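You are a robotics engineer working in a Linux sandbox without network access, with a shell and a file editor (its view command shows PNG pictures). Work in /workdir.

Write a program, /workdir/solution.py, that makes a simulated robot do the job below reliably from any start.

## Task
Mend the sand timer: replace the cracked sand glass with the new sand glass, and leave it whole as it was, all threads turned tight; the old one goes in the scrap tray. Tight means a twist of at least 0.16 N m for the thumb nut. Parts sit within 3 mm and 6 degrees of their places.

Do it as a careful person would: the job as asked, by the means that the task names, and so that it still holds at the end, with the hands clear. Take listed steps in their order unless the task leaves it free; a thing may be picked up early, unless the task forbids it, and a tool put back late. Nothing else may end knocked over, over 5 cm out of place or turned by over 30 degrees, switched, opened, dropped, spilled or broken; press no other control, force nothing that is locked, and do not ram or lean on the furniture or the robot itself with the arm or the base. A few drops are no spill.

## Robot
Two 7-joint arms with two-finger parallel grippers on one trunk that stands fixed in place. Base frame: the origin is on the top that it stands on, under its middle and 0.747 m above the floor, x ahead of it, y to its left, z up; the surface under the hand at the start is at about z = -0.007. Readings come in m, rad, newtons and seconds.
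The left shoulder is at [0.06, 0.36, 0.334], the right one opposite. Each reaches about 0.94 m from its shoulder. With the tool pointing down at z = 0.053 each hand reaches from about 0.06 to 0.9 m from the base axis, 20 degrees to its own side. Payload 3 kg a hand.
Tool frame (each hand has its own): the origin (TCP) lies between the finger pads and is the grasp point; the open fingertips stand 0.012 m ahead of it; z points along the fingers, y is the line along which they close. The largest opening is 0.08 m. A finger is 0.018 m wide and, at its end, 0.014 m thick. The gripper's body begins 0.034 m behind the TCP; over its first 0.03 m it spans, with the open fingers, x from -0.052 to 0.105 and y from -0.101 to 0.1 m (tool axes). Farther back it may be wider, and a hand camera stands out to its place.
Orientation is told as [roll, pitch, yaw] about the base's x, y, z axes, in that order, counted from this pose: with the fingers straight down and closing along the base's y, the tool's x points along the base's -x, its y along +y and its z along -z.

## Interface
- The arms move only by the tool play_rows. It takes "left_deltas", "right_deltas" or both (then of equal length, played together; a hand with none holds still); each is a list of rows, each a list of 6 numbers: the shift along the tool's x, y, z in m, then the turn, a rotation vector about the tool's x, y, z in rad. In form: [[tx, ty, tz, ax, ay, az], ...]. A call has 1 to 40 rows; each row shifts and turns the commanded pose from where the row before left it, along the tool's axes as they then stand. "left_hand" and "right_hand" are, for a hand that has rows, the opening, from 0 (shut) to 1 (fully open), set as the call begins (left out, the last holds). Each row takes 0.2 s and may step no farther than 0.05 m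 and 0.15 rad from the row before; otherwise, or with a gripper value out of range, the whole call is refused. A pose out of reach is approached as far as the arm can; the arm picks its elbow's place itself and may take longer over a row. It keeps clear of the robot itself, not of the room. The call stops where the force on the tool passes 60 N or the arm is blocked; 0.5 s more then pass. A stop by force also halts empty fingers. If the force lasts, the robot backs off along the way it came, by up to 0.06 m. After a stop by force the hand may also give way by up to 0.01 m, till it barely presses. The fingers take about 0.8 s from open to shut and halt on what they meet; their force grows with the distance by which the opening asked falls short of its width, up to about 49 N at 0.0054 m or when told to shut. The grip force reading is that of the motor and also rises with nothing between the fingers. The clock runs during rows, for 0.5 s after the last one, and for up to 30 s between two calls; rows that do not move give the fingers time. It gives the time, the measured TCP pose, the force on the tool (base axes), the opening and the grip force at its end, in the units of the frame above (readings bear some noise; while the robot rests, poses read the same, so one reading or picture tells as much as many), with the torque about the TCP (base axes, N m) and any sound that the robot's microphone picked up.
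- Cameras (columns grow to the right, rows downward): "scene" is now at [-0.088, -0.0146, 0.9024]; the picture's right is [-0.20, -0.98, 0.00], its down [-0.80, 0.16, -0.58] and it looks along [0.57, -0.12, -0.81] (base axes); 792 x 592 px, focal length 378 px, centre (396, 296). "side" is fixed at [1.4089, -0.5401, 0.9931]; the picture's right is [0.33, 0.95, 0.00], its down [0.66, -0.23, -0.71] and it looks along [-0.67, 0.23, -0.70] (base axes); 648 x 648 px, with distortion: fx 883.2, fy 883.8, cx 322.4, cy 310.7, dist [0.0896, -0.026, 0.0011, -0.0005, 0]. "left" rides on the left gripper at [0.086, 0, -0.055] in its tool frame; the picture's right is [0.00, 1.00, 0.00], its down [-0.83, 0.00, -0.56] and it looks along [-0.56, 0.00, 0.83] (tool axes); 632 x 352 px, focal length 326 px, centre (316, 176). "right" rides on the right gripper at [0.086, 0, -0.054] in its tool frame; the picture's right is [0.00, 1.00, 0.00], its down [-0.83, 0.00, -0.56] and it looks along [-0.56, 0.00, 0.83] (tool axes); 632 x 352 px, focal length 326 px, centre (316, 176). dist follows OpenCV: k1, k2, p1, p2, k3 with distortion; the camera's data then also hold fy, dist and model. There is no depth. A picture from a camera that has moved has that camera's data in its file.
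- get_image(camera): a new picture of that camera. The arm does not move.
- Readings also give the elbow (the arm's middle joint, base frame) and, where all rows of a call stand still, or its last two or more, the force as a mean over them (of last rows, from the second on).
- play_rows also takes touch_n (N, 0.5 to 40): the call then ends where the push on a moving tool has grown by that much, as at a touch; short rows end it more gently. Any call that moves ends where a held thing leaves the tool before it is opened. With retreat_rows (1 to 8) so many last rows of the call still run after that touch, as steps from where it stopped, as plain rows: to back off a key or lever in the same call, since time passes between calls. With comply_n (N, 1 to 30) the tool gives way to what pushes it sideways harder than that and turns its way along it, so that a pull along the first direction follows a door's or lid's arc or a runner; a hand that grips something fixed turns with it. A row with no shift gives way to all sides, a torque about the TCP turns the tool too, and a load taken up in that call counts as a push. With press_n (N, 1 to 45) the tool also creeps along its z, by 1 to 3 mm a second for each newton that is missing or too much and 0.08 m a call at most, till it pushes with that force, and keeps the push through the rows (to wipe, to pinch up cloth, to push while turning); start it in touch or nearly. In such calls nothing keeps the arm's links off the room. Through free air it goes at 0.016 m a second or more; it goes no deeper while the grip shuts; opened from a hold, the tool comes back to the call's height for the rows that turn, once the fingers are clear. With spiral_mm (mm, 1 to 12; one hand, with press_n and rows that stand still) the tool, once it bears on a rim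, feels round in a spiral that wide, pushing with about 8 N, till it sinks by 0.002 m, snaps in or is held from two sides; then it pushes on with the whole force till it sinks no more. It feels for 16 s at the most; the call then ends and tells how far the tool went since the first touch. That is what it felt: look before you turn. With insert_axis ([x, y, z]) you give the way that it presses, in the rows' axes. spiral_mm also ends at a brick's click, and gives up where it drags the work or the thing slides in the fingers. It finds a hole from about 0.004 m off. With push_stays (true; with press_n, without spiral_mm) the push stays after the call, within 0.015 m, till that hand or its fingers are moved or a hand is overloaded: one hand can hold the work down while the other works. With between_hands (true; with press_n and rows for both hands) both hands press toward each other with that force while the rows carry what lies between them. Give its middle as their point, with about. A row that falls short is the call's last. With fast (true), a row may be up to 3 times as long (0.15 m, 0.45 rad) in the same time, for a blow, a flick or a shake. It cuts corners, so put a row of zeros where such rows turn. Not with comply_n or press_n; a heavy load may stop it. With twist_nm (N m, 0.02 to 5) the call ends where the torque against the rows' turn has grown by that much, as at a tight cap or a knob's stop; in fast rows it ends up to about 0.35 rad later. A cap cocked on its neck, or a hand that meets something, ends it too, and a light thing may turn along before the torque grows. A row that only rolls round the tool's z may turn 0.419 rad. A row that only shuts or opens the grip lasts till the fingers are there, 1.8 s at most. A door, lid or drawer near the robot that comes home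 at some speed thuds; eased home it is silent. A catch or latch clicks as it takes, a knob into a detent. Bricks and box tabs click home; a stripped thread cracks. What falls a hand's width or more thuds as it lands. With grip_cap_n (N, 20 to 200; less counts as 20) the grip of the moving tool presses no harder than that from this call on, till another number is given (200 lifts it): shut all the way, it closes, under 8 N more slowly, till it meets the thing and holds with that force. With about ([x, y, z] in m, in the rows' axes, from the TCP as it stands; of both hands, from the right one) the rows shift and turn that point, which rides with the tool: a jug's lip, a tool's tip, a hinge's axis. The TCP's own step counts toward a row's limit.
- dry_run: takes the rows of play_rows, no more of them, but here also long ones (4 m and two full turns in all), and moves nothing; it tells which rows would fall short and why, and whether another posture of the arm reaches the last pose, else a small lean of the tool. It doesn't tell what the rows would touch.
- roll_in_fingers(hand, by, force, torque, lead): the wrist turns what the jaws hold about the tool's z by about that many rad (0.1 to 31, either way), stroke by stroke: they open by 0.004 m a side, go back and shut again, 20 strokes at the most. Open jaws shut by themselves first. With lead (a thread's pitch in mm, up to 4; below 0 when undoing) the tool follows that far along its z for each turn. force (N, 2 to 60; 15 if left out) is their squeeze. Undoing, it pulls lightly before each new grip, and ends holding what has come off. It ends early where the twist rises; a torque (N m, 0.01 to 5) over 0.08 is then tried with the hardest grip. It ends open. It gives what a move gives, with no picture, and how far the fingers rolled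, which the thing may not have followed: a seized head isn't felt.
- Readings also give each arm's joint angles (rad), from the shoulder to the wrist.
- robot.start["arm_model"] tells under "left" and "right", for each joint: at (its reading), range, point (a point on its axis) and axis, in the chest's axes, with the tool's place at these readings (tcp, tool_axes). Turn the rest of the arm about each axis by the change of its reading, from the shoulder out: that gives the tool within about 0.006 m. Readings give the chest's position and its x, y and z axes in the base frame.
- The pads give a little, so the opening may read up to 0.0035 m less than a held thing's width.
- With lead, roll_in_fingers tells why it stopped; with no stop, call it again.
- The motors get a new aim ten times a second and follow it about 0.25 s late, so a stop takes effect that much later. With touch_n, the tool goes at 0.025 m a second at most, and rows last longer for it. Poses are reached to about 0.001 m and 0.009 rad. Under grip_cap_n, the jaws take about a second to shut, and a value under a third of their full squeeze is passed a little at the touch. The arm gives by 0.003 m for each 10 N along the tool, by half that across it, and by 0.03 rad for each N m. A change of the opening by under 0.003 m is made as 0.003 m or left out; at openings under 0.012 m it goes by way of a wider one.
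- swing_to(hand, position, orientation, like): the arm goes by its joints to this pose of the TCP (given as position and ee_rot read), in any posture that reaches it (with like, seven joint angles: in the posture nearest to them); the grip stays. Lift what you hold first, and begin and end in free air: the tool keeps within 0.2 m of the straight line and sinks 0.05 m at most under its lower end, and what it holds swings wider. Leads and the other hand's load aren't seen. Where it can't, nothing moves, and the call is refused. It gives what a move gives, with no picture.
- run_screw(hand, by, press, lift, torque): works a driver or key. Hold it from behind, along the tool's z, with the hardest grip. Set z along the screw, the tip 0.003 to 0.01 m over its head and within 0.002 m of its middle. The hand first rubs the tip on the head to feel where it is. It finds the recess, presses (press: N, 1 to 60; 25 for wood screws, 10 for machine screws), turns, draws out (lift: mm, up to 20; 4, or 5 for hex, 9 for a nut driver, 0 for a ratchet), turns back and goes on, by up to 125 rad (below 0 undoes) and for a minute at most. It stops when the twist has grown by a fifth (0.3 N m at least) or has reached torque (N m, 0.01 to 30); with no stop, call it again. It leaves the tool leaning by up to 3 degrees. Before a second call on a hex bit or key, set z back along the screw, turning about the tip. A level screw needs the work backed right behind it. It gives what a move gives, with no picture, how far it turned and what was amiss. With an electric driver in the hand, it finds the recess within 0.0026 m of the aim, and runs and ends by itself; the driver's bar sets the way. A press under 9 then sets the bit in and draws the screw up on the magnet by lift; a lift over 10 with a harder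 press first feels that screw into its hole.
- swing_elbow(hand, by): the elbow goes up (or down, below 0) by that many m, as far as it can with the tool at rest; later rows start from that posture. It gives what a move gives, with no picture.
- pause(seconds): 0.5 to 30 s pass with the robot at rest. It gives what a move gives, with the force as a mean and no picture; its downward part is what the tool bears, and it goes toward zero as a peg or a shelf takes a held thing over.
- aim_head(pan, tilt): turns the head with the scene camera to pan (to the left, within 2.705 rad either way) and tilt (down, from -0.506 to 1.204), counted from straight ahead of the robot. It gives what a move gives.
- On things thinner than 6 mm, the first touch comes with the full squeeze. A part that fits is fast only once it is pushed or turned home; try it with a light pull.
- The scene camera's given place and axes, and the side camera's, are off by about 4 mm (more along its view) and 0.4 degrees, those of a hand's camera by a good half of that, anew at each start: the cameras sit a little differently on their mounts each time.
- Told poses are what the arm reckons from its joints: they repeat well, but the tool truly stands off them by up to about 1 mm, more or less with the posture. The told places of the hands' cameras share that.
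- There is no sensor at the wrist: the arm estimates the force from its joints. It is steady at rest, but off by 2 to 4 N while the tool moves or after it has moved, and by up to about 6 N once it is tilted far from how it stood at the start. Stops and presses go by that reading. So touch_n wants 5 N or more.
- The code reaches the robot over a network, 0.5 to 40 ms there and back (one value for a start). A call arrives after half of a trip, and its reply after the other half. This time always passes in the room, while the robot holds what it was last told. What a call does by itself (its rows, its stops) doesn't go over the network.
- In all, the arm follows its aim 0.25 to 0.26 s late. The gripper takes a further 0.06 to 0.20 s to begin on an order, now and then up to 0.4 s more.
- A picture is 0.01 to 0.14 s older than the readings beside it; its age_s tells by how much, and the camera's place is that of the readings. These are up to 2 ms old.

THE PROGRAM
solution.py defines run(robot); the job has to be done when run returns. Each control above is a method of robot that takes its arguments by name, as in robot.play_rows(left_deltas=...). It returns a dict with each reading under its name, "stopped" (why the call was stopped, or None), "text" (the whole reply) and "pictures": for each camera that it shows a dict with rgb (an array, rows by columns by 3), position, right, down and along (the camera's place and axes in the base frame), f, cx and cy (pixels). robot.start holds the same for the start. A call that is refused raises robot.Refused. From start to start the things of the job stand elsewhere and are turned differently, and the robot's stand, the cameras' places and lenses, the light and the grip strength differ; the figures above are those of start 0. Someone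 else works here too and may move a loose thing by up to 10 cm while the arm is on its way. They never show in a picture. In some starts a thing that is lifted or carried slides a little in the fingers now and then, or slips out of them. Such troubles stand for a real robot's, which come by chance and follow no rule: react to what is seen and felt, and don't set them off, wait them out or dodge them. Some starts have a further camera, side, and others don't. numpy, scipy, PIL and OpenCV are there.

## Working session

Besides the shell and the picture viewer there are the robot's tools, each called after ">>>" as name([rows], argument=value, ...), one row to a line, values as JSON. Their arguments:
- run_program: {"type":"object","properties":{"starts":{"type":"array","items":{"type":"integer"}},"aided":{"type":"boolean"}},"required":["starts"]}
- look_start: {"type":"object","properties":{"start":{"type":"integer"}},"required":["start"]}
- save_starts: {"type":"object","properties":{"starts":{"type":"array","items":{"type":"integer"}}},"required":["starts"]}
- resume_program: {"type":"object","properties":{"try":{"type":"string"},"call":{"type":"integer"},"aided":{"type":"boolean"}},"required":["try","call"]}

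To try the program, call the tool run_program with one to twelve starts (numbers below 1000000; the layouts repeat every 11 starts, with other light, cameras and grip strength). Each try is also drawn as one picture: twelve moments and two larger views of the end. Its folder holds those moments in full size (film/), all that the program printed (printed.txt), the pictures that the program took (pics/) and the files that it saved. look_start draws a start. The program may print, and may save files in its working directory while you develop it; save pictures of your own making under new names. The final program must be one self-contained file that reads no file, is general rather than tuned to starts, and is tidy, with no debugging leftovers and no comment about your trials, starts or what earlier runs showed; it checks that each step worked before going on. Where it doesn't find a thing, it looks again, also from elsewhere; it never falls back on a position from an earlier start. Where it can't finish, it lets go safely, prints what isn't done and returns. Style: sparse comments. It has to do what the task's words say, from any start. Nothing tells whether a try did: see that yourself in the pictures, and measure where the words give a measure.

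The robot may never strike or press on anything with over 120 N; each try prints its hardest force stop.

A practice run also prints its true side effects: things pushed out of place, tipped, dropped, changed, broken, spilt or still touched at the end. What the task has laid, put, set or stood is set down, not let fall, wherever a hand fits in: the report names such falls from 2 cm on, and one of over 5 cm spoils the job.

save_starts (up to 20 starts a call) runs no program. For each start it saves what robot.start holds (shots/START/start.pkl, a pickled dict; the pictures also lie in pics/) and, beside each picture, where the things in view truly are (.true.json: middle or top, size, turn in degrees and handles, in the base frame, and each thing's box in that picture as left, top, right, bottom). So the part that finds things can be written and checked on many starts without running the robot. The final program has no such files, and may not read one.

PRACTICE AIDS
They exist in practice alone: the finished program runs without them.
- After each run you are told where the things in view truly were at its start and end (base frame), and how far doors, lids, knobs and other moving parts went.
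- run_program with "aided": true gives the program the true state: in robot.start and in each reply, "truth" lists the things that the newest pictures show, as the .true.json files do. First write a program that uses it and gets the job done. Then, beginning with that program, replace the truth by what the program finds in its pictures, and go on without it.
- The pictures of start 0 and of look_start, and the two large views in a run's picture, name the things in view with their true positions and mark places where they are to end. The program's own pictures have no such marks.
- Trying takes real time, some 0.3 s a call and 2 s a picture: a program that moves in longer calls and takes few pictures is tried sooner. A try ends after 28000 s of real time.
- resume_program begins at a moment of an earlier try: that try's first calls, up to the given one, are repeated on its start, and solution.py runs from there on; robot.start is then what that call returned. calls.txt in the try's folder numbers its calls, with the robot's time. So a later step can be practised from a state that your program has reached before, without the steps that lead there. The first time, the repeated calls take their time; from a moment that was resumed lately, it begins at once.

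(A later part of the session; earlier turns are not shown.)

View /tmp/m.png

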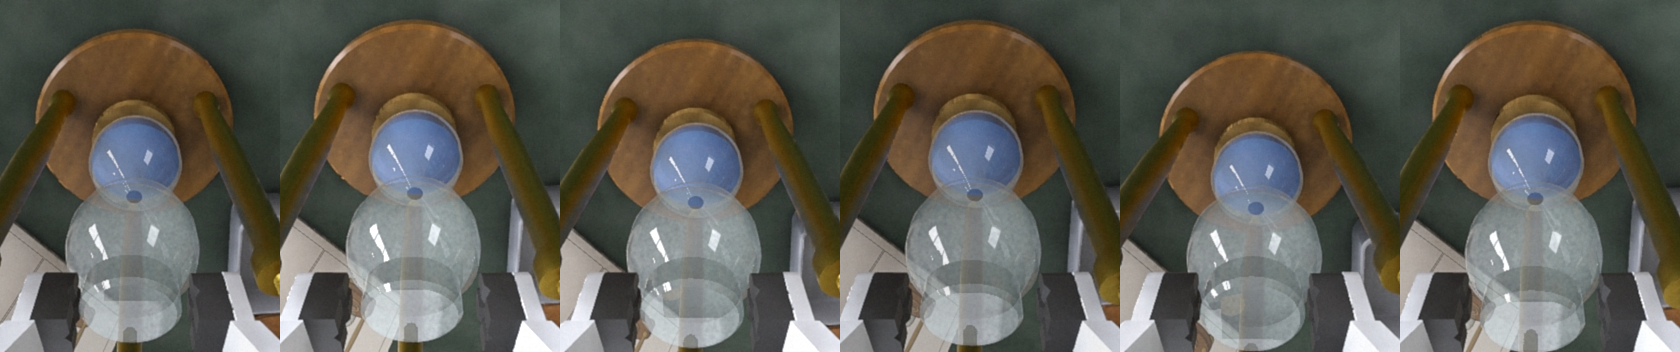

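```bash
cd /workdir && ls src dev && wc -l src/* && cat mk.sh && cat src/f_job.py
```

```text
dev:
cal1.py
cal2.py
cal3.py
cal4.py
cases.py
cl.py
ds.py
e1.py
e10.py
e2.py
e3.py
e4.py
e5.py
e6.py
e7.py
e8.py
e9.py
ed.py
g_nuts_single.py
hv.py
ik.py
inject.py
lib0.py
lib1.py
m_data.py
m_full.py
m_glass.py
m_knob.py
m_prof.py
m_resume.py
m_tight1.py
m_truthfall.py
mkresume.py
mounts.pkl
ov.py
solution_056.py
solution_v7.py
src_v1
src_v10
src_v11
src_v2
src_v3
src_v4
src_v5
src_v6
src_v7
src_v8
src_v9
surv.pkl
surv.py
surv2.pkl
surv3.pkl
surv3.py
t_block.py
t_board.py
t_hold.py
t_hunt.py
t_hunt2.py
t_lay.py
t_map.py
t_mc.py
t_park.py
t_pin.py
t_ring.py
t_roll.py
t_room.py
t_shift.py
t_show.py
t_surv.py
t_tall.py
t_tall2.py
t_tall3.py
t_tray.py
tail.py
vis.py
x_head.py
x_wander.py

src:
a_head.py
b_shapes.py
c_view.py
d_bench.py
e_arm.py
f_job.py
g_nuts.py
h_fallen.py
i_main.py
    50 src/a_head.py
   123 src/b_shapes.py
   212 src/c_view.py
   117 src/d_bench.py
   252 src/e_arm.py
   499 src/f_job.py
   275 src/g_nuts.py
   325 src/h_fallen.py
   100 src/i_main.py
  1953 total
#!/bin/bash
cd /workdir; cat src/[a-z]_*.py "$@" > solution.py; python -m py_compile solution.py && wc -l solution.py


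# ---------------------------------------------------------------- the job

PITCH, THREAD, STROKE, TIGHT = 0.001, 0.0061, 2 * Arm.TWIST, 0.16
ANY_HEADING, ANY_TWIST, SIDES = np.arange(36) * TURN / 36, np.linspace(-2.2, 2.2, 23), np.arange(3) * TURN / 3
LEANING, MARGINS = turn_y(-0.95), (0.028, 0.018, 0.01)
Hold = namedtuple("Hold", "cost hand width opening held")


class Job:
    def __init__(self, robot):
        self.robot, self.readings = robot, dict(robot.start)
        self.arms = [Arm(robot, self.readings, side) for side in ("left", "right")]
        self.frame = Thing("timer", FRAME, 0.058, 0.183, 0.36, TURN / 3, PLATE_Z + 0.0247, 0.0258, 0.003)
        self.tray = Thing("scrap tray", TRAY, 0.1, 0.03, 0.5, math.pi)
        self.board = Thing("spares board", BOARD, 0.16, 0.014, 0.4, math.pi)
        self.nuts = [Thing(f"{which} thumb nut", NUT, 0.012, NUT_H, 0.45, 0, 0.0165, 0.023, 0.003)
                     for which in ("first", "second", "third")]
        self.plate = Thing("top plate", PLATE, 0.058, PLATE_H, 0.45, TURN / 3, 0.0237, 0.0258, 0.008)
        self.cup = Thing("cup", CUP, 0.025, CUP_H, 0.45, 0, 0.014, 0.0484, 0.0043)
        self.old = Thing("cracked glass", GLASS, 0.024, GLASS_H, 0.28, 0, 0.118, 0.03, 0.007)
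        self.new = Thing("new glass", GLASS + SAND, 0.024, GLASS_H, 0.35, 0, 0.118, 0.03, 0.007)
        for nut, post in zip(self.nuts, POSTS):
            nut.belongs(post + UP * NUT_Z, (0, 90, 180), [NUT_Z])
            nut.girths += [(0.005, nut.width, 180), (0.015, nut.width, 180)]
        self.plate.belongs(UP * PLATE_Z, (0, 17, 160, 180), [PLATE_Z, STUD_Z])
        self.cup.belongs(UP * CUP_Z, (0, 25, 90), [CUP_Z, SEAT_Z])
        self.cup.girths += [(0.003, self.cup.width, 180)]
        for glass in (self.old, self.new):
            glass.belongs(UP * SEAT_Z, (0, 15, 70, 90), [SEAT_Z])
            glass.girths += [(0.087, 0.046, 180), (0.029, 0.046, 180)]
        self.things = [self.frame, self.tray, self.board, self.plate, self.cup, self.old, self.new] + self.nuts
        self.fitted = {part: 0.0 for part in [self.old, self.cup, self.plate] + self.nuts}
        self.twists, self.missed = {}, []
        self.bench = self.arm = self.home = None

    # -------- what stands where

    def where(self, thing):
        if thing in self.fitted:
            return self.frame.pose @ upright(thing.seat + UP * self.fitted[thing])
        return thing.pose

    def model(self, thing, rough=False):
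        """The solids by which a thing is known. The timer's loose-fitting parts only serve for a rough search,
        and the little that shows of a stud above the plate counts threefold."""
        if thing is not self.frame:
            return thing.solids
        solids = FRAME + STUDS * 2 * (self.plate in self.fitted)
        for part, rise in self.fitted.items():
            if part in self.nuts:
                solids += moved(NUT, part.seat + UP * rise)
            elif part is self.plate and rough:
                solids += moved(DISC, part.seat)
            elif part in (self.plate, self.cup):
                solids += blind(moved(part.solids, part.seat))
        return solids

    def mistaken(self, thing, pose):
        """Whether another thing that looks the same is known to be at a pose."""
        middle = UP * thing.height / 2
        return any(np.linalg.norm(pose.apply(middle) - self.where(twin).apply(middle)) < thing.radius
                   for twin in self.things if twin is not thing and twin.height == thing.height)

    def obstacles(self, but=None):
        left_out = [but, *self.fitted] + [arm.load for arm in self.arms]
        return [t.pose.apply(t.hull) for t in self.things if t.pose is not None and t not in left_out]

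    def clearance(self, pose, but=None, arm=None, pad=0.015):
        return self.bench.clearance((arm or self.arm).underside(pose), self.obstacles(but), pad)

    def raised(self, pose, arm=None, gap=0.01):
        """A pose lifted clear of whatever stands under the arm."""
        rise = np.clip(gap - self.clearance(pose, arm=arm), 0, max(self.bench.z + 0.45 - pose.p[2], 0))
        return Pose(pose.p + UP * rise, pose.R)

    def head_view(self, pan=None):
        if pan is not None:
            self.readings.update(self.robot.aim_head(pan=pan, tilt=0.95))
        return View(self.robot.get_image(camera="scene")["pictures"]["scene"])

    def survey(self):
        for arm in self.arms:
            self.retire(arm)
        whole = self.model(self.frame, True)
        middle = np.array([0.5, 0.0, 0.0])
        for pan in (None, 0.0, -0.5, 0.5):
            view = self.head_view(pan)
            score, pose = search(view, whole, middle, 0.6, yaws(TURN / 3, 0.5), keep=6)[0]
            if score > self.frame.sure:
                self.frame.pose, self.bench = pose, Bench(view, pose.p)
                self.tray.pose, self.new.pose = (self.spot_from_afar(view, thing) for thing in (self.tray, self.new))
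                if self.tray.pose and self.new.pose:
                    score, pose = search(view, BOARD, self.new.pose.p, 0.12, yaws(math.pi, 0.06))[0]
                    self.board.pose = pose if score > self.board.sure else None
                    self.bench.map_out([self.frame, self.tray], self.new, self.board)
                    return
        raise Trouble("the timer, the tray and the new glass aren't all to be seen")

    def spot_from_afar(self, view, thing):
        found = search(view, self.model(thing, True), np.array([0.5, 0, self.bench.z]), 0.6, thing.turns, keep=10)
        found = [(score, pose) for score, pose in found if score > 0.9 * thing.sure]
        if thing is self.tray:
            rim = TRAY[0].profile
            found = [(score + 0.5 * self.bench.shows(self.bench.top, pose.apply(rim * [1.4, 1.3, 0.5])).mean()
                      - 0.5 * self.bench.shows(self.bench.top, pose.apply(rim * [0.6, 0.6, 0.5])).mean(), pose)
                     for score, pose in found]
        if thing is not self.frame:
            found = [(score, pose) for score, pose in found if np.linalg.norm(pose.p - self.frame.pose.p) > 0.05]
        return max(found, key=FIRST)[1] if found else None

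    def look(self):
        view = self.arm.look()
        if self.arm.load:
            for s in self.arm.load.solids:
                view.cover((view.hand @ self.arm.held).apply(
                    s.at + np.concatenate([ring(r + 0.002, z) for r, z in s.profile])))
        return view

    def recognise(self, view, thing, radius):
        """Move a thing to where a picture shows it, if that is within radius of its last place."""
        pose, solids, near, plate_score = thing.pose, self.model(thing), 0.008, 1.0
        if radius > 0.02:
            rough, rises = self.model(thing, True), (-0.008, 0.0, 0.008) if radius > 0.1 else (0.0,)
            found = search(view, rough, pose.p, radius, [pose.R @ R for R in thing.turns], rises, 6)
            pose = max(((score + 0.1 * math.log(len(view.hits(rough, pose)) + 1) - self.mistaken(thing, pose), pose)
                        for score, pose in found), key=FIRST)[1]
        if thing is self.frame and self.plate in self.fitted:
            plate_score, plate = search(view, moved(DISC, self.plate.seat) + blind(solids), pose.p, near)[0]
            pose, near = Pose(plate.p, pose.R), 0.002
        score, pose = search(view, solids, pose.p, near, [pose.R @ R for R in yaws(thing.period, 0.03)], keep=3)[0]
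        if min(score, plate_score) < thing.sure or self.mistaken(thing, pose):
            return False
        yaw = thing.pose.yaw + wrap(pose.yaw - thing.pose.yaw, thing.period or TURN)
        pose = upright(np.r_[pose.p[:2], thing.pose.p[2]], yaw)
        thing.pose = refine([view], solids, pose, [0.003, 0.003, 0, 0, 0, 0.05 * bool(thing.period)])[0]
        return True

    def overlooking(self, p, twist, height=0.34):
        """High over a place, leaning so that the camera looks nearly straight down; the elbow stays in front."""
        arm = self.arm
        outward = 0.07 * math.cos(twist - arm.sign * math.pi / 4)
        reach = np.clip(arm.reach(p) + outward, 0.32 + 0.48 * height, 0.73) - outward
        return arm.twisted(arm.around(reach, arm.bearing(p), self.bench.z + height), twist).nudged([0, 0, 0, 0, 0.35, 0])

    def seek(self, thing):
        """Look for a thing from high up and from several sides, then with the head."""
        for twist in np.array([0.8, 2.3, -0.8]) * self.arm.sign:
            self.travel(self.overlooking(thing.pose.p, twist))
            if self.recognise(self.look(), thing, 0.14):
                return
        if thing.rests:
            raise thing.doubt("isn't where it was")
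        self.retire(self.arm)
        pose = self.spot_from_afar(self.head_view(), thing)
        if pose is None:
            raise Trouble(f"the {thing.name} isn't to be seen")
        thing.pose = upright(np.r_[pose.p[:2], thing.pose.p[2]], pose.yaw)

    def sight(self, thing, station, radius=0.008):
        """Go to station(), a pose near the thing, until the thing is seen from there where it is thought to be."""
        for _ in range(5):
            self.travel(station())
            view, before = self.look(), thing.pose
            if not self.recognise(view, thing, radius):
                if not self.recognise(view, thing, 0.04):
                    self.seek(thing)
            elif np.linalg.norm(thing.pose.p - before.p) < 0.005 + radius / 8:
                return view
        raise thing.doubt("can't be made out")

    def pinpoint(self, thing, station):
        """Come to station() by way of a view at right angles, since a camera is sure only across its view."""
        arm, solids = self.arm, self.model(thing)
        for _ in range(3):
            first = self.sight(thing, lambda: self.raised(station().nudged([0, 0, 0, 0, 0, arm.aside(station())])))
            self.travel(station())
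            views, pose = [first, self.look()], thing.pose
            if thing is self.frame:
                turns = [pose.R @ turn_z(a) for a in np.arange(-3, 4) * 0.012]
                pose = sweep(views, solids, pose.p, 0.002, turns, [0.0], 0.08, 1.0)[0][0][1]
            else:
                shifts = np.outer(np.arange(-14, 15) * 0.001, unit(first.camera.p - pose.apply(UP * thing.height / 2)))
                pose = Pose(pose.p + shifts[views[1].scan(solids, pose, shifts, 2.5).argmax()], pose.R)
            pose = refine(views, solids, pose, [0.003, 0.003, 0.001, 0, 0, 0.05 * bool(thing.period)])[0]
            if min(view.score(solids, pose) for view in views) > 0.8 * thing.sure:
                level = thing is self.frame or abs(pose.p[2] - thing.pose.p[2]) < 0.002
                thing.pose = Pose(np.r_[pose.p[:2], thing.pose.p[2]], pose.R) if level else pose
                return views
            self.seek(thing)
        raise thing.doubt("can't be made out")

    # -------- getting about

    @staticmethod
    def outside(arm, pose):
        """The same lean with the wrist at half reach and high up, where it is free to bend and straighten."""
        reach = 0.58 + arm.reach(pose.p) - arm.reach(pose.apply(UP * 0.2))
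        above = arm.twisted(arm.around(reach, arm.bearing(pose.p), 0.33), arm.twist(pose))
        return Pose(above.p, above.R @ turn_z(-pose.yaw) @ pose.R)

    def retire(self, arm):
        goal = arm.twisted(arm.around(0.52, 0.5 * arm.sign, 0.42), arm.sign * math.pi / 4)
        if np.linalg.norm(arm.aim.p - goal.p) < 0.01:
            return
        if arm.aim.tilt > 0.5:
            self.travel(self.outside(arm, arm.aim), arm)
        if self.arm:
            self.travel(goal, arm)
        else:
            arm.move(goal, 0.045, 0.02)

    def travel(self, goal, arm=None):
        """Go to a pose, just high enough to clear everything on the way even if the load slides down a little."""
        arm = arm or self.arm
        distance = np.linalg.norm((goal.p - arm.aim.p)[:2])
        if distance > 0.015 or abs(arm.twist(goal) - arm.twist(arm.aim)) > 0.1:
            gap = 0.03 if arm.load and distance > 0.05 else 0.01
            way = np.array([self.raised(pose, arm, gap).p for pose in arm.path(arm.aim, goal, 30)])
            spans = np.linalg.norm(way[:, None, :2] - way[:, :2], axis=2)
            heights = (way[:, 2] - 0.8 * np.maximum(spans - 0.03, 0)).max(1)
            arm.rise_to(heights[0])
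            arm.square_elbow()
            arm.glide(Pose(np.r_[goal.p[:2], heights[-1]], goal.R), 0.035, heights)
            arm.square_elbow()
        arm.move(goal, 0.03, 0.002)

    def margin(self, pose, but, arm=None):
        """How much room the hand has all round at a pose; below zero, how deep it would go into something."""
        for pad in MARGINS + (0.003,):
            clearance = self.clearance(pose, but, arm, pad)
            if clearance > 0.004:
                return pad
        return 0.1 * clearance - 0.02

    def roomiest(self, p, headings, but, others=()):
        """The hand's pose at p with the most room and the least twist; the other headings serve if none has room."""
        def merit(heading):
            twist = self.arm.twist(upright(p, heading))
            return (self.margin(upright(p, heading), but) - 0.002 * abs(twist - self.arm.sign * 0.4)
                    + 0.02 * (heading in headings) - (abs(twist) > Arm.TWIST + 0.05))

        return upright(p, max([*headings, *others], key=merit))

    def use(self, *places, part=None):
        """Work with the arm that reaches these places best and has room to take the part."""
        def strain(arm):
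            reaches, room = np.array([arm.reach(p) for p in places]), 0.0
            if part and part not in self.fitted:
                room = max(self.margin(arm.twisted(part.pose.apply(UP * part.grip), t), part, arm) for t in ANY_TWIST)
            return (np.abs(reaches - 0.5).max() + 2 * (reaches.max() > 0.77) + 2 * arm.crowded(np.array(places)).any()
                    - 15 * room - 0.12 * (arm is self.arm))

        best, idle = sorted(self.arms, key=strain)
        self.retire(idle)
        self.switch_to(best)

    def switch_to(self, arm):
        if arm is not self.arm:
            for each in self.arms:
                self.retire(each)
            self.arm = arm
        if not arm.calibrated:
            self.calibrate()

    def calibrate(self):
        """Find how the hand's camera really sits, from three sides of the timer and a touch on it."""
        arm, frame = self.arm, self.frame
        solids = self.model(frame)
        for _ in range(3):
            self.seek(frame)
            self.travel(arm.twisted(frame.pose.apply(UP * 0.245), TURN / 3))
            views = [self.look()]
            for _ in range(2):
                arm.roll(-TURN / 3)
                views.append(self.look())
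            turns = [frame.pose.R @ turn_z(a) for a in (-0.06, 0, 0.06)]
            found = [search(v, solids, frame.pose.p, 0.018, turns, np.arange(-5, 6) * 0.003)[0] for v in views]
            if min(score for score, _ in found) > frame.sure:
                break
        else:
            raise Trouble("the timer can't be made out")
        terms = np.concatenate([np.c_[np.eye(3), -v.camera.R] for v in views] + [np.c_[np.zeros((3, 3)), np.eye(3) / 10]])
        x = np.linalg.lstsq(terms, np.concatenate([pose.p for _, pose in found] + [np.zeros(3)]), rcond=None)[0]
        arm.mount = upright(x[3:])
        for view in views:
            view.camera = view.camera @ arm.mount
        pose, rest = refine(views, solids, Pose(x[:3], found[0][1].R), [0.003] * 3 + [0, 0, 0.05], [0.002] * 3 + [0.005] * 3)
        first = not any(a.calibrated for a in self.arms)
        table = self.feel_table(pose) if first else frame.pose.p[2]
        arm.mount = arm.mount @ rest @ upright(UP @ views[0].camera.R * (table - pose.p[2]))
        frame.pose = upright(np.r_[pose.p[:2], table], pose.yaw)
        arm.calibrated = True
        if first:
            self.realign(frame.pose.p - self.bench.landmark)

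    def realign(self, shift):
        """The head camera is about as far off for everything as it was for the timer, unless that has been moved."""
        bench = self.bench
        shift = shift if np.linalg.norm(shift) < 0.03 else shift * UP
        bench.realign(shift)
        for thing, height in ((self.tray, 0), (self.board, 0), (self.new, 0.008)):
            if thing.pose:
                thing.pose = upright(np.r_[(thing.pose.p + shift)[:2], bench.z + height], thing.pose.yaw)
        bench.map_out([self.frame, self.tray], self.new, self.board)

    def feel_table(self, timer):
        arm, knob = self.arm, PLATE_Z + PLATE_H + Arm.TIP
        arm.jaws(0.0)
        arm.move(Pose(timer.apply(UP * (knob + 0.014)), arm.pose.R), 0.02, 0.002)
        if arm.lower(upright(timer.apply(UP * (knob - 0.016)))) < 0.001:
            raise Trouble("the timer's knob isn't felt where it is seen")
        table = arm.pose.p[2] - knob
        arm.rise_to(table + knob + 0.04)
        return table

    # -------- taking and setting down

    def headings(self, part):
        """Parts in the timer are held between two posts; so is the plate, from a side that lets it go back as it was."""
        if part not in self.fitted and part is not self.plate:
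            return ANY_HEADING
        return self.where(part).yaw + SIDES[np.abs(wrap(self.arm.twist(self.frame.pose) + SIDES)) < Arm.TWIST]

    def grasp(self, part):
        arm = self.arm
        arm.jaws(0.0)
        if abs(arm.read("opening") - part.width + 0.001) > 0.004:
            arm.jaws(part.opening)
            return False
        part.pose = self.where(part)
        held = arm.pose.inverse() @ part.pose
        arm.load, arm.held = part, upright(held.p * [1, 0, 1], held.yaw)
        return True

    def take(self, part):
        arm = self.arm
        if part in self.nuts and part in self.fitted:
            return self.unscrew(part)
        landmark = self.frame if part in self.fitted else part

        def station():
            hand = self.roomiest(self.where(part).apply(UP * part.grip), self.headings(part), landmark,
                                 ANY_HEADING if part is self.plate else ())
            if landmark is part and self.margin(hand, part) < 0:
                raise part.doubt("stands too close to something")
            return hand.nudged([0, 0, 0.06, 0, 0, 0])

        arm.jaws(max(part.opening, 0.035))
        self.pinpoint(landmark, station)
        hand = upright(self.where(part).apply(UP * part.grip), arm.aim.yaw)
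        arm.move(hand.nudged([0, 0, 0.02, 0, 0, 0]), 0.02, 0.0007)
        if arm.lower(hand) > 0.002 or not self.grasp(part):
            raise part.doubt("can't be gripped")
        self.fitted.pop(part, None)
        arm.shift(UP * 0.024, 8)
        arm.shift(UP * 0.02, 2)

    def gauge(self):
        """Measure how the load sits in the fingers; it may have slid down in them."""
        arm, part = self.arm, self.arm.load
        view = arm.look()
        view.camera = view.hand.inverse() @ view.camera
        shifts = np.array([(x, 0, z) for x in np.arange(-12, 13) for z in np.arange(-28, 9)]) * 5e-4
        scores = view.scan(part.solids, arm.held, shifts, 2.0) - np.abs(shifts) @ [25, 0, 6]
        pose = Pose(arm.held.p + shifts[scores.argmax()], arm.held.R)
        pose = refine([view], part.solids, pose, [3e-4, 2e-4, 0.002, 0.01, 0.01, 0.05 * bool(part.period)])[0]
        if view.score(part.solids, pose) > part.sure:
            arm.held = pose

    def set_down(self, goal, leeway):
        """Lower the load onto a pose and let go; if it is held up sooner or not at all, lift it again and say so."""
        arm = self.arm
        hand = goal @ arm.held.inverse()
        top = max(arm.pose.p[2], hand.p[2] + leeway + 0.004)
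        arm.move(Pose(np.r_[hand.p[:2], top], hand.R), 0.02, 0.001)
        arm.move(hand.nudged([0, 0, leeway + 0.004, 0, 0, 0]), 0.015, 0.0004)
        if arm.lower(hand.nudged([0, 0, -0.004, 0, 0, 0])) > 0.0065:
            self.gauge()
        if abs((arm.pose @ arm.held).p[2] - goal.p[2]) > 0.003:
            arm.rise_to(top, 0.01)
            return False
        self.let_go()
        return True

    def offset(self, view, part, pose, rises=(0.0,)):
        """How far from a pose a part between the open fingers is seen, in the hand's axes."""
        play = (part.opening - part.width) / 2 + 0.0015
        shifts = np.array([(x, y, z) for x in np.arange(-5, 6) * 5e-4 for y in np.arange(-play, play, 5e-4) for z in rises])
        return shifts[view.scan(part.solids, pose, shifts @ view.hand.R.T, 2.0).argmax()]

    def let_go(self):
        """Open the fingers and draw them off. A part may cling to a pad: a dip wipes it off, a new grip centres it."""
        arm, part, lift = self.arm, self.arm.load, 0.012
        part.pose, away = arm.pose @ arm.held, arm.aim.R[:, 2]
        for attempt in range(5):
            arm.load = None
            arm.jaws(part.opening)
            arm.shift(-away * 0.001)
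            arm.shift(away * (lift + 0.001), 3)
            _, aside, rise = self.offset(arm.look(), part, part.pose, (0.0, lift))
            if not rise and (abs(aside) < 0.0012 or attempt > 0):
                return
            arm.shift(-away * lift, 4)
            arm.jaws(part.width - 0.001)
            arm.load = part
        raise Trouble(f"the {part.name} clings to the fingers")

    def free_place(self, part, hulls, stances=(), lying=False):
        """The best bare place for a part, turned as the hand is to be; stances are further hand poses that need room."""
        arm, bench, radius, timer = self.arm, self.bench, part.radius, self.frame
        hulls = hulls + [timer.pose.p + timer.hull * [1.25, 1.25, 1]]
        places = bench.cells[::2, ::2][bench.room[::2, ::2] > radius + 0.012]
        gap = np.min([apart(places, hull) for hull in hulls], axis=0) - radius
        room, edge, untried = (grid[bench.index(places)] for grid in (bench.room, bench.edge, bench.untried))
        reach, distance = (np.linalg.norm(places[:, :2] - p[:2], axis=1) for p in (arm.shoulder, timer.pose.p))
        ways = np.linspace(timer.pose.p, places, 12)
        beyond = np.any([apart(ways, t.pose.apply(t.hull)) < -0.01 for t in (self.tray, self.board) if t.pose], axis=(0, 1))
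        wants = [0.15 - np.abs(reach - 0.53), edge - 0.1, room - radius - 0.03 - 0.06 * lying, gap - 0.025 - 0.035 * lying,
                 2 * (distance - 0.15 - radius / 2), 3 * (untried - 2 * radius - 0.03)]
        cost = distance + 0.25 * beyond - 3 * np.minimum(wants, 0).sum(0)
        usable = np.flatnonzero((gap > 0.015) & (places[:, 0] > 0.2) & (reach > 0.29) & (reach < 0.76) & ~arm.crowded(places))
        twists = sorted(ANY_TWIST, key=lambda twist: abs(twist - 0.4 * arm.sign))
        ends = patch([-part.height / 2, part.height / 2], [0], 0) * lying

        def fits(points):
            return min(bench.room[bench.index(points)].min(), *(apart(points, hull).min() for hull in hulls)) > 0.02

        def clear(hand, pad):
            return bench.clearance(np.r_[arm.body(hand), arm.fingertips(hand, part.opening + 0.006)], hulls, pad) > 0.01

        for _, k, pad in sorted((cost[k] - 6 * pad, k, pad) for k in usable for pad in MARGINS):
            wrist = arm.body(upright(places[k] + UP * part.grip))[len(Arm.PALM):]
            for twist in twists if lying or bench.clearance(wrist, hulls, pad) > 0.01 else ():
                spot = arm.twisted(places[k], twist)
                hands = [spot @ stance for stance in stances]
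                if (all(map(arm.at_ease, hands)) and fits(spot.apply(ends)) and all(clear(hand, pad) for hand in hands)
                        and (lying or clear(spot @ upright(UP * part.grip), pad)) and all(map(arm.reaches, hands))):
                    return spot
        return None

    def put(self, part, place, heading):
        arm = self.arm
        goal = upright(place, heading + arm.held.yaw)
        self.travel((goal @ arm.held.inverse()).nudged([0, 0, 0.045, 0, 0, 0]))
        self.gauge()
        if not self.set_down(goal, NUT_H):
            self.bench.avoid(place)
            raise part.doubt("doesn't come down flat")
        part.pose = upright(np.r_[part.pose.p[:2], place[2]], part.pose.yaw)
        arm.shift(UP * 0.04, 3)

    def park(self, part):
        """Set a part aside, leaving room for the larger ones that are still to come and for the glass in the tray."""
        hulls = self.obstacles() + [self.tray.pose.apply(self.old.hull)]
        for later in (self.plate, self.cup):
            if later in self.fitted and self.old in self.fitted and later.radius > part.radius:
                spot = self.free_place(later, hulls)
                hulls += [spot.p + ring(max(later.radius, 0.043), later.height)] if spot else []
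        spot = self.free_place(part, hulls) or self.free_place(part, self.obstacles())
        if not spot:
            raise Stuck(f"there is no room for the {part.name}")
        self.put(part, spot.p, spot.yaw)

    def scrap(self, part):
        arm, tray = self.arm, self.tray
        self.sight(tray, lambda: self.raised(arm.twisted(tray.pose.p, arm.sign * 0.8) @ upright([-0.04, 0, 0.18])), 0.1)
        place = tray.pose.apply(UP * 0.004)
        self.put(part, place, self.roomiest(place + UP * part.grip, ANY_HEADING, tray).yaw)

    def scrapped(self):
        if self.old in self.fitted or self.old is self.arm.load:
            return False
        skin = self.tray.pose.local(self.old.pose.apply(self.old.skin))
        return apart(skin, TRAY[0].profile).max() < 0 and skin[:, 2].min() < 0.012

    def fit(self, part):
        """Set the glass, the cup or the plate in its place in the timer."""
        arm, frame = self.arm, self.frame

        def station():
            p = frame.pose.apply(UP * (frame.height + 0.012 - arm.held.p[2]))
            sides = frame.pose.yaw + SIDES - arm.held.yaw * (part is self.plate)
            return self.roomiest(p, sides[:1] if part is self.plate else sides, frame, sides)

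        for _ in range(4):
            self.pinpoint(frame, station)
            hand = arm.aim
            self.gauge()
            yaw = hand.yaw + arm.held.yaw
            if part.period:
                yaw += wrap(frame.pose.yaw - yaw, part.period)
            leeway = 0.021 if part is self.plate else 0.01
            if self.set_down(upright(frame.pose.apply(part.seat), yaw), leeway):
                self.fitted[part] = 0.0
                arm.rise_to(frame.pose.p[2] + 0.23)
                return
        raise part.doubt("doesn't go into its place")
```

```bash
cd /workdir && cat src/e_arm.py && cat dev/x_head.py && cat solution.py | tail -40
```

```text
# ---------------------------------------------------------------- moving

class Arm:
    """One arm. Its hand's axes are z up and x the way its camera looks; twist is the wrist's turn from mid-range."""
    FLIP = np.array([-1.0, 1.0, -1.0])
    STILL = [0.0] * 6
    TWIST, TIP, SPAN = 0.75 * math.pi, 0.012, 0.08
    PALM = np.r_[patch(np.linspace(-0.035, 0.035, 4), np.linspace(-0.102, 0.102, 11), 0.034),
                 patch([-0.035, 0.035], np.linspace(-0.102, 0.102, 7), 0.1),
                 patch(np.linspace(-0.112, 0.052, 10), [-0.025, 0, 0.025], 0.045)]
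    WRIST = np.r_[ring(0.05, 0.11, 10), ring(0.055, 0.24, 10), patch([-0.065, -0.11], np.linspace(-0.1, 0.1, 7), 0.152),
                  patch([-0.14], np.linspace(-0.1, 0.1, 5), 0.207)]
    UPPER_ARM, FOREARM = 0.327, 0.393

    def __init__(self, robot, readings, side):
        self.robot, self.readings, self.side = robot, readings, side
        self.sign = 1 if side == "left" else -1
        self.shoulder = np.array([0.06, 0.36 * self.sign])
        self.links = robot.start["arm_model"][side]
        self.chest = Pose(np.array(readings["chest position"], float), np.array(readings["chest axes"], float).T)
        self.mount = upright([0, 0, 0])
        self.calibrated = False
        self.load = self.held = None
        self.aim = self.pose

    def read(self, name):
        return self.readings[f"{self.side}_{name}"]

    @property
    def pose(self):
        return Pose(np.array(self.read("position"), float), Rotation.from_euler("xyz", self.read("ee_rot")).as_matrix())

    def reach(self, p):
        return float(np.linalg.norm(p[:2] - self.shoulder))

    def crowded(self, p):
        """Whether the wrist, over these places, comes too near to the other arm's shoulder."""
        return np.linalg.norm(p[..., :2] - self.shoulder * [1, -1], axis=-1) < 0.33

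    def bearing(self, p):
        return math.atan2(p[1] - self.shoulder[1], p[0] - self.shoulder[0])

    def around(self, reach, bearing, z):
        return np.r_[self.shoulder + reach * np.array([math.cos(bearing), math.sin(bearing)]), z]

    def twist(self, pose):
        return wrap(pose.yaw - self.bearing(pose.p) + self.sign * math.pi / 4)

    def twisted(self, p, twist):
        return upright(p, self.bearing(p) + twist - self.sign * math.pi / 4)

    def aside(self, pose):
        """A quarter turn of the wrist, if possible the way that draws the elbow toward the robot's middle."""
        return self.sign * math.copysign(math.pi / 2, 0.9 - self.sign * self.twist(pose))

    def at_ease(self, pose):
        """Whether the wrist of a leaning hand is neither cramped nor stretched."""
        return 0.3 < self.reach(pose.apply(UP * 0.2)) < 0.75 and abs(self.twist(pose)) < self.TWIST - 0.4 * pose.tilt

    def body(self, pose):
        """Points on the low side of the palm, wrist and forearm."""
        axis, shoulder = pose.R[:, 2], np.r_[self.shoulder, self.chest.p[2]]
        forward = (pose.p - shoulder) * FLAT
        for _ in range(3 if pose.tilt > 0.1 else 1):
            side = unit(np.cross(axis, forward))
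            side *= math.copysign(1, side @ np.cross(UP, pose.p - shoulder))
            cuff = Pose(pose.p, np.c_[np.cross(side, axis), side, axis])
            wrist = cuff.apply(np.array([-0.088, 0, 0.207]))
            span, line = np.linalg.norm(wrist - shoulder), unit(wrist - shoulder)
            along = min((self.UPPER_ARM ** 2 - self.FOREARM ** 2 + span ** 2) / (2 * span), self.UPPER_ARM)
            across = unit(np.cross(UP, line))
            elbow = shoulder + along * line + math.sqrt(max(self.UPPER_ARM ** 2 - along ** 2, 0)) * np.cross(line, across)
            forward = wrist - elbow + 0.21 * np.cross(wrist - elbow, across)
        forearm = np.linspace(wrist, elbow, 12) + 0.058 * unit(np.cross(elbow - wrist, across))
        return np.r_[pose.apply(self.PALM), cuff.apply(self.WRIST),
                     np.concatenate([forearm + y * side for y in np.linspace(-0.1, 0.1, 5)])]

    def fingertips(self, pose, opening):
        return pose.apply(np.r_[patch([-0.01, 0.01], np.linspace(-1, 1, 5) * (opening / 2 + 0.014), -self.TIP),
                                patch([0], np.array([-1, 1]) * (opening / 2 + 0.025), 0.008)])

    def room(self, pose, opening, width, points):
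        """How far the hand stays off points as it comes along its axis to a pose and then shuts to a width."""
        x, y, z = pose.local(points).T
        y, half = np.abs(y), opening / 2
        blocks = [(-0.009, 0.009, width / 2, half + 0.015, -self.TIP), (-0.011, 0.011, half, half + 0.025, 0.008),
                  (-0.013, 0.013, half, half + 0.035, 0.021), (-0.033, 0.033, -1, 0.102, 0.034),
                  (-0.112, 0.052, -1, 0.025, 0.044)]
        return min(np.max([x0 - x, x - x1, y0 - y, y - y1, z0 - z], axis=0).min() for x0, x1, y0, y1, z0 in blocks)

    def underside(self, pose):
        """The arm's low points and those of its load; one that is held askew may swing down."""
        points = [self.body(pose), self.fingertips(pose, self.read("opening"))]
        if self.load:
            points.append((pose @ self.held).apply(self.load.hull))
        if self.load and self.load.astray:
            points.append(pose.p + self.load.hull - UP * self.load.height)
        return np.concatenate(points)

    def play(self, rows, **options):
        """Play rows given in the hand's axes; returns why they stopped, if they did."""
        for first in range(0, len(rows), 40):
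            part = [(np.array(row, float) * np.r_[self.FLIP, self.FLIP]).tolist() for row in rows[first:first + 40]]
            reply = self.robot.play_rows(**{f"{self.side}_deltas": part}, **options)
            self.readings.update(reply)
            for row in rows[first:first + 40]:
                self.aim = self.aim @ upright([0, 0, 0]).nudged(row)
            if reply["stopped"]:
                self.aim = self.pose
            if self.load and ("left the tool" in str(reply["stopped"])
                              or self.read("opening") < (0.004 if self.load.astray else self.load.width - 0.007)):
                raise Dropped
            if "leant on" in reply["text"] and options.get("touch_n"):
                raise Trouble(f"the {self.side} arm met something")
            if reply["stopped"]:
                return reply["stopped"]
        return None

    def hand_at(self, joints):
        pose, links = self.chest, self.links
        for point, axis, angle in zip(np.array(links["point"]), np.array(links["axis"]), joints - links["at"]):
            R = Rotation.from_rotvec(axis * angle).as_matrix()
            pose = pose @ Pose(point - R @ point, R)
        return pose @ Pose(np.array(links["tcp"]), np.array(links["tool_axes"]).T * self.FLIP)

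    def posture(self, pose, guess, roll, weight):
        """The fit of the joint angles to a pose, with the upper arm's roll drawn toward a value."""
        def errors(joints):
            off = pose.inverse() @ self.hand_at(joints)
            return np.r_[5 * off.p, Rotation.from_matrix(off.R).as_rotvec(), weight * (joints[2] - roll)]

        low, high = np.array(self.links["range"]).T + [[0.05], [-0.05]]
        return least_squares(errors, np.clip(guess, low + 0.01, high - 0.01), bounds=(low, high), max_nfev=30)

    def reaches(self, pose):
        """Whether the arm gets to a pose clear of the other shoulder and with its elbow up, as body() takes it to be."""
        if self.crowded(pose.apply(UP * 0.25)):
            return False
        guess = [-self.sign * self.bearing(pose.p), 0.3, 0, 2, 0, 0.8, self.sign * self.twist(pose) - math.pi / 4]
        fit = self.posture(pose, guess, 0.0, 0.01)
        return np.abs(fit.fun[:6]).max() < 0.005 and abs(fit.x[2]) < 0.35

    def square_elbow(self):
        """The elbow wanders sideways as the wrist turns; bring it back over the shoulder, with the hand at rest."""
        for _ in range(4):
            now = np.array(self.read("joint angles"), float)
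            if abs(now[2]) < 0.25:
                return
            like = self.posture(self.aim, now, now[2] - np.clip(now[2], -0.4, 0.4), 1.0).x
            try:
                self.readings.update(self.robot.swing_to(
                    hand=self.side, position=self.aim.p.tolist(), like=like.tolist(),
                    orientation=Rotation.from_matrix(self.aim.R).as_euler("xyz").tolist()))
            except self.robot.Refused:
                return

    def path(self, start, goal, count, heights=None):
        """Poses along an arc round the shoulder, which keeps the elbow from swinging out behind."""
        ends = [np.r_[self.reach(pose.p), self.bearing(pose.p), pose.p[2], self.twist(pose),
                      Rotation.from_matrix(turn_z(-pose.yaw) @ pose.R).as_rotvec()] for pose in (start, goal)]
        way = np.linspace(*ends, count + 1)
        if heights is not None:
            way[1:-1, 2] = np.interp(np.linspace(0, 1, count + 1), np.linspace(0, 1, len(heights)), heights)[1:-1]
        return [self.twisted(self.around(*x[:3]), x[3]).nudged(np.r_[0, 0, 0, x[4:]]) for x in way]

    def rows_to(self, goal, count, heights=None):
        poses = self.path(self.aim, goal, count, heights if count > 1 else None)
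        steps = [a.inverse() @ b for a, b in zip(poses, poses[1:])]
        return np.array([np.r_[s.p, Rotation.from_matrix(s.R).as_rotvec()] for s in steps])

    def glide(self, goal, step, heights=None):
        count = 1
        while True:
            rows = self.rows_to(goal, count, heights)
            excess = max(np.linalg.norm(rows[:, :3], axis=1).max() / step, np.linalg.norm(rows[:, 3:], axis=1).max() / 0.145)
            if excess <= 1 and (heights is None or count > 3):
                break
            count = max(count + 1, math.ceil(count * excess))
        stopped = self.play(list(rows) + [self.STILL])
        if stopped:
            raise Trouble(f"the {self.side} arm was stopped: {stopped}")

    def move(self, goal, step=0.04, within=0.01):
        """Go through free air to a pose, and correct the place where that falls short."""
        self.aim = Pose(self.pose.p + np.clip(self.aim.p - self.pose.p, -5e-4, 5e-4), self.aim.R)
        off = goal.inverse() @ self.aim
        if np.linalg.norm(off.p) > 1e-4 or Rotation.from_matrix(off.R).magnitude() > 0.001:
            self.glide(goal, step)
        for _ in range(2):
            miss = goal.p - self.pose.p
            if np.linalg.norm(miss) > 0.015:
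                self.aim = self.pose
                raise Trouble(f"the {self.side} arm doesn't reach {goal.p.round(2)}")
            if np.linalg.norm(miss) > within:
                self.shift(0.7 * miss)

    def rise_to(self, z, step=0.03):
        self.move(Pose(np.r_[self.aim.p[:2], z], self.aim.R), step)

    def shift(self, by, count=1, **options):
        """A step in the base's axes from where the arm was last sent."""
        return self.play([np.r_[by @ self.aim.R / count, 0, 0, 0]] * count + [self.STILL], **options)

    def roll(self, angle, by=np.zeros(3), about=np.zeros(3), rate=0.41, **options):
        """Turn about the hand's z through the point `about` of the hand, while going `by` in the base's axes."""
        count = max(1, math.ceil(abs(angle) / rate), math.ceil(np.linalg.norm(by) / 0.008))
        rows = [np.r_[by @ self.aim.R @ turn_z(angle * k / count) / count + about - turn_z(angle / count) @ about,
                      0, 0, angle / count] for k in range(count)]
        return self.play(rows + [self.STILL], **options)

    def wind(self, twist, by=np.zeros(3)):
        self.roll(twist - self.twist(self.aim), by)

    def ease(self):
        """Stop pushing on whatever holds the hand."""
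        self.play([np.r_[(self.pose.p - self.aim.p) @ self.aim.R, 0, 0, 0]])

    def lower(self, goal, up=UP):
        """Feel straight down to a pose; returns how far short of it the hand was stopped."""
        for _ in range(5):
            depth = (self.pose.p - goal.p) @ up
            if depth < 0.0005 or not self.shift(-up * depth, math.ceil(depth / 0.002), touch_n=5):
                break
            if depth - (self.pose.p - goal.p) @ up < 0.0006:
                break
        return (self.pose.p - goal.p) @ up

    def heft(self, up=UP):
        """Lift what is gripped a little; false if it is much heavier than any part."""
        idle = self.read("ft_force")[2]
        for _ in range(2):
            self.shift(up * 0.006, 3)
            if idle - self.read("ft_force")[2] > 6:
                return False
        return True

    def jaws(self, opening):
        self.play([self.STILL], **{f"{self.side}_hand": float(np.clip(opening / self.SPAN, 0, 1))})
        return self.read("opening")

    def look(self):
        view = View(self.robot.get_image(camera=self.side)["pictures"][self.side])
        view.camera = view.camera @ self.mount
        view.hand, half = self.pose, self.read("opening") / 2
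        finger = np.r_[patch([-0.011, 0.011], [half - 0.001, half + 0.016], -0.014),
                       patch([-0.011, 0.011], [half - 0.001, half + 0.017], 0.002),
                       patch([-0.014, 0.014], [half + 0.002, half + 0.036], 0.034)]
        for side in (1, -1):
            view.cover(view.hand.apply(finger * [1, side, 1]))
        return view
import numpy as np
Z=[0]*6
class X:
    def __init__(s,r,h): s.r,s.h=r,h; s.show('start',r.start)
    def show(s,tag,o):
        h=s.h; print(tag,'t%.1f'%o['time_s'],np.round(np.array(o[h+'_position'])*1000,1),'F',o[h+'_ft_force'],'T',o[h+'_ft_torque'],'o%.1f g%.0f'%(o[h+'_opening']*1000,o[h+'_gripper_force']),str(o.get('stopped') or '')[:40],'thud'*('thud' in o['text']))
    def go(s,tag,rows,mm=None,pic=True,**k):
        if mm is not None: k[s.h+'_hand']=mm/80
        o=s.r.play_rows(**{s.h+'_deltas':rows},**k); s.show(tag,o)
        if pic: s.r.get_image(camera=s.h)
        return o
def dz(mm,n=1): return [[0,0,-mm/1000/n,0,0,0]]*n+[Z]
import numpy as np
Z=[0]*6
class X:
    def __init__(s,r,h): s.r,s.h=r,h; s.show('start',r.start)
    def show(s,tag,o):
        h=s.h; print(tag,'t%.1f'%o['time_s'],np.round(np.array(o[h+'_position'])*1000,1),'F',o[h+'_ft_force'],'T',o[h+'_ft_torque'],'o%.1f g%.0f'%(o[h+'_opening']*1000,o[h+'_gripper_force']),str(o.get('stopped') or '')[:40],'thud'*('thud' in o['text']))
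    def go(s,tag,rows,mm=None,pic=True,**k):
        if mm is not None: k[s.h+'_hand']=mm/80
        o=s.r.play_rows(**{s.h+'_deltas':rows},**k); s.show(tag,o)
        if pic: s.r.get_image(camera=s.h)
        return o
def dz(mm,n=1): return [[0,0,-mm/1000/n,0,0,0]]*n+[Z]
def run(robot):
    x=X(robot,'left')
    for a in (0.04,0.08,0.14):
        x.go('open',[Z],34,False)
        x.go('dip',dz(-1.5),None,False)
        r=[0,0,0,0,a/2,0]; m=[0,0,0,0,-a/2,0]
        x.go('rock',[r,r,Z],None,True,about=[0,0,0.008])
        x.go('rock',[m,m,m,m,Z,r,r,Z],None,False,about=[0,0,0.008])
        x.go('open',[Z],40)
```

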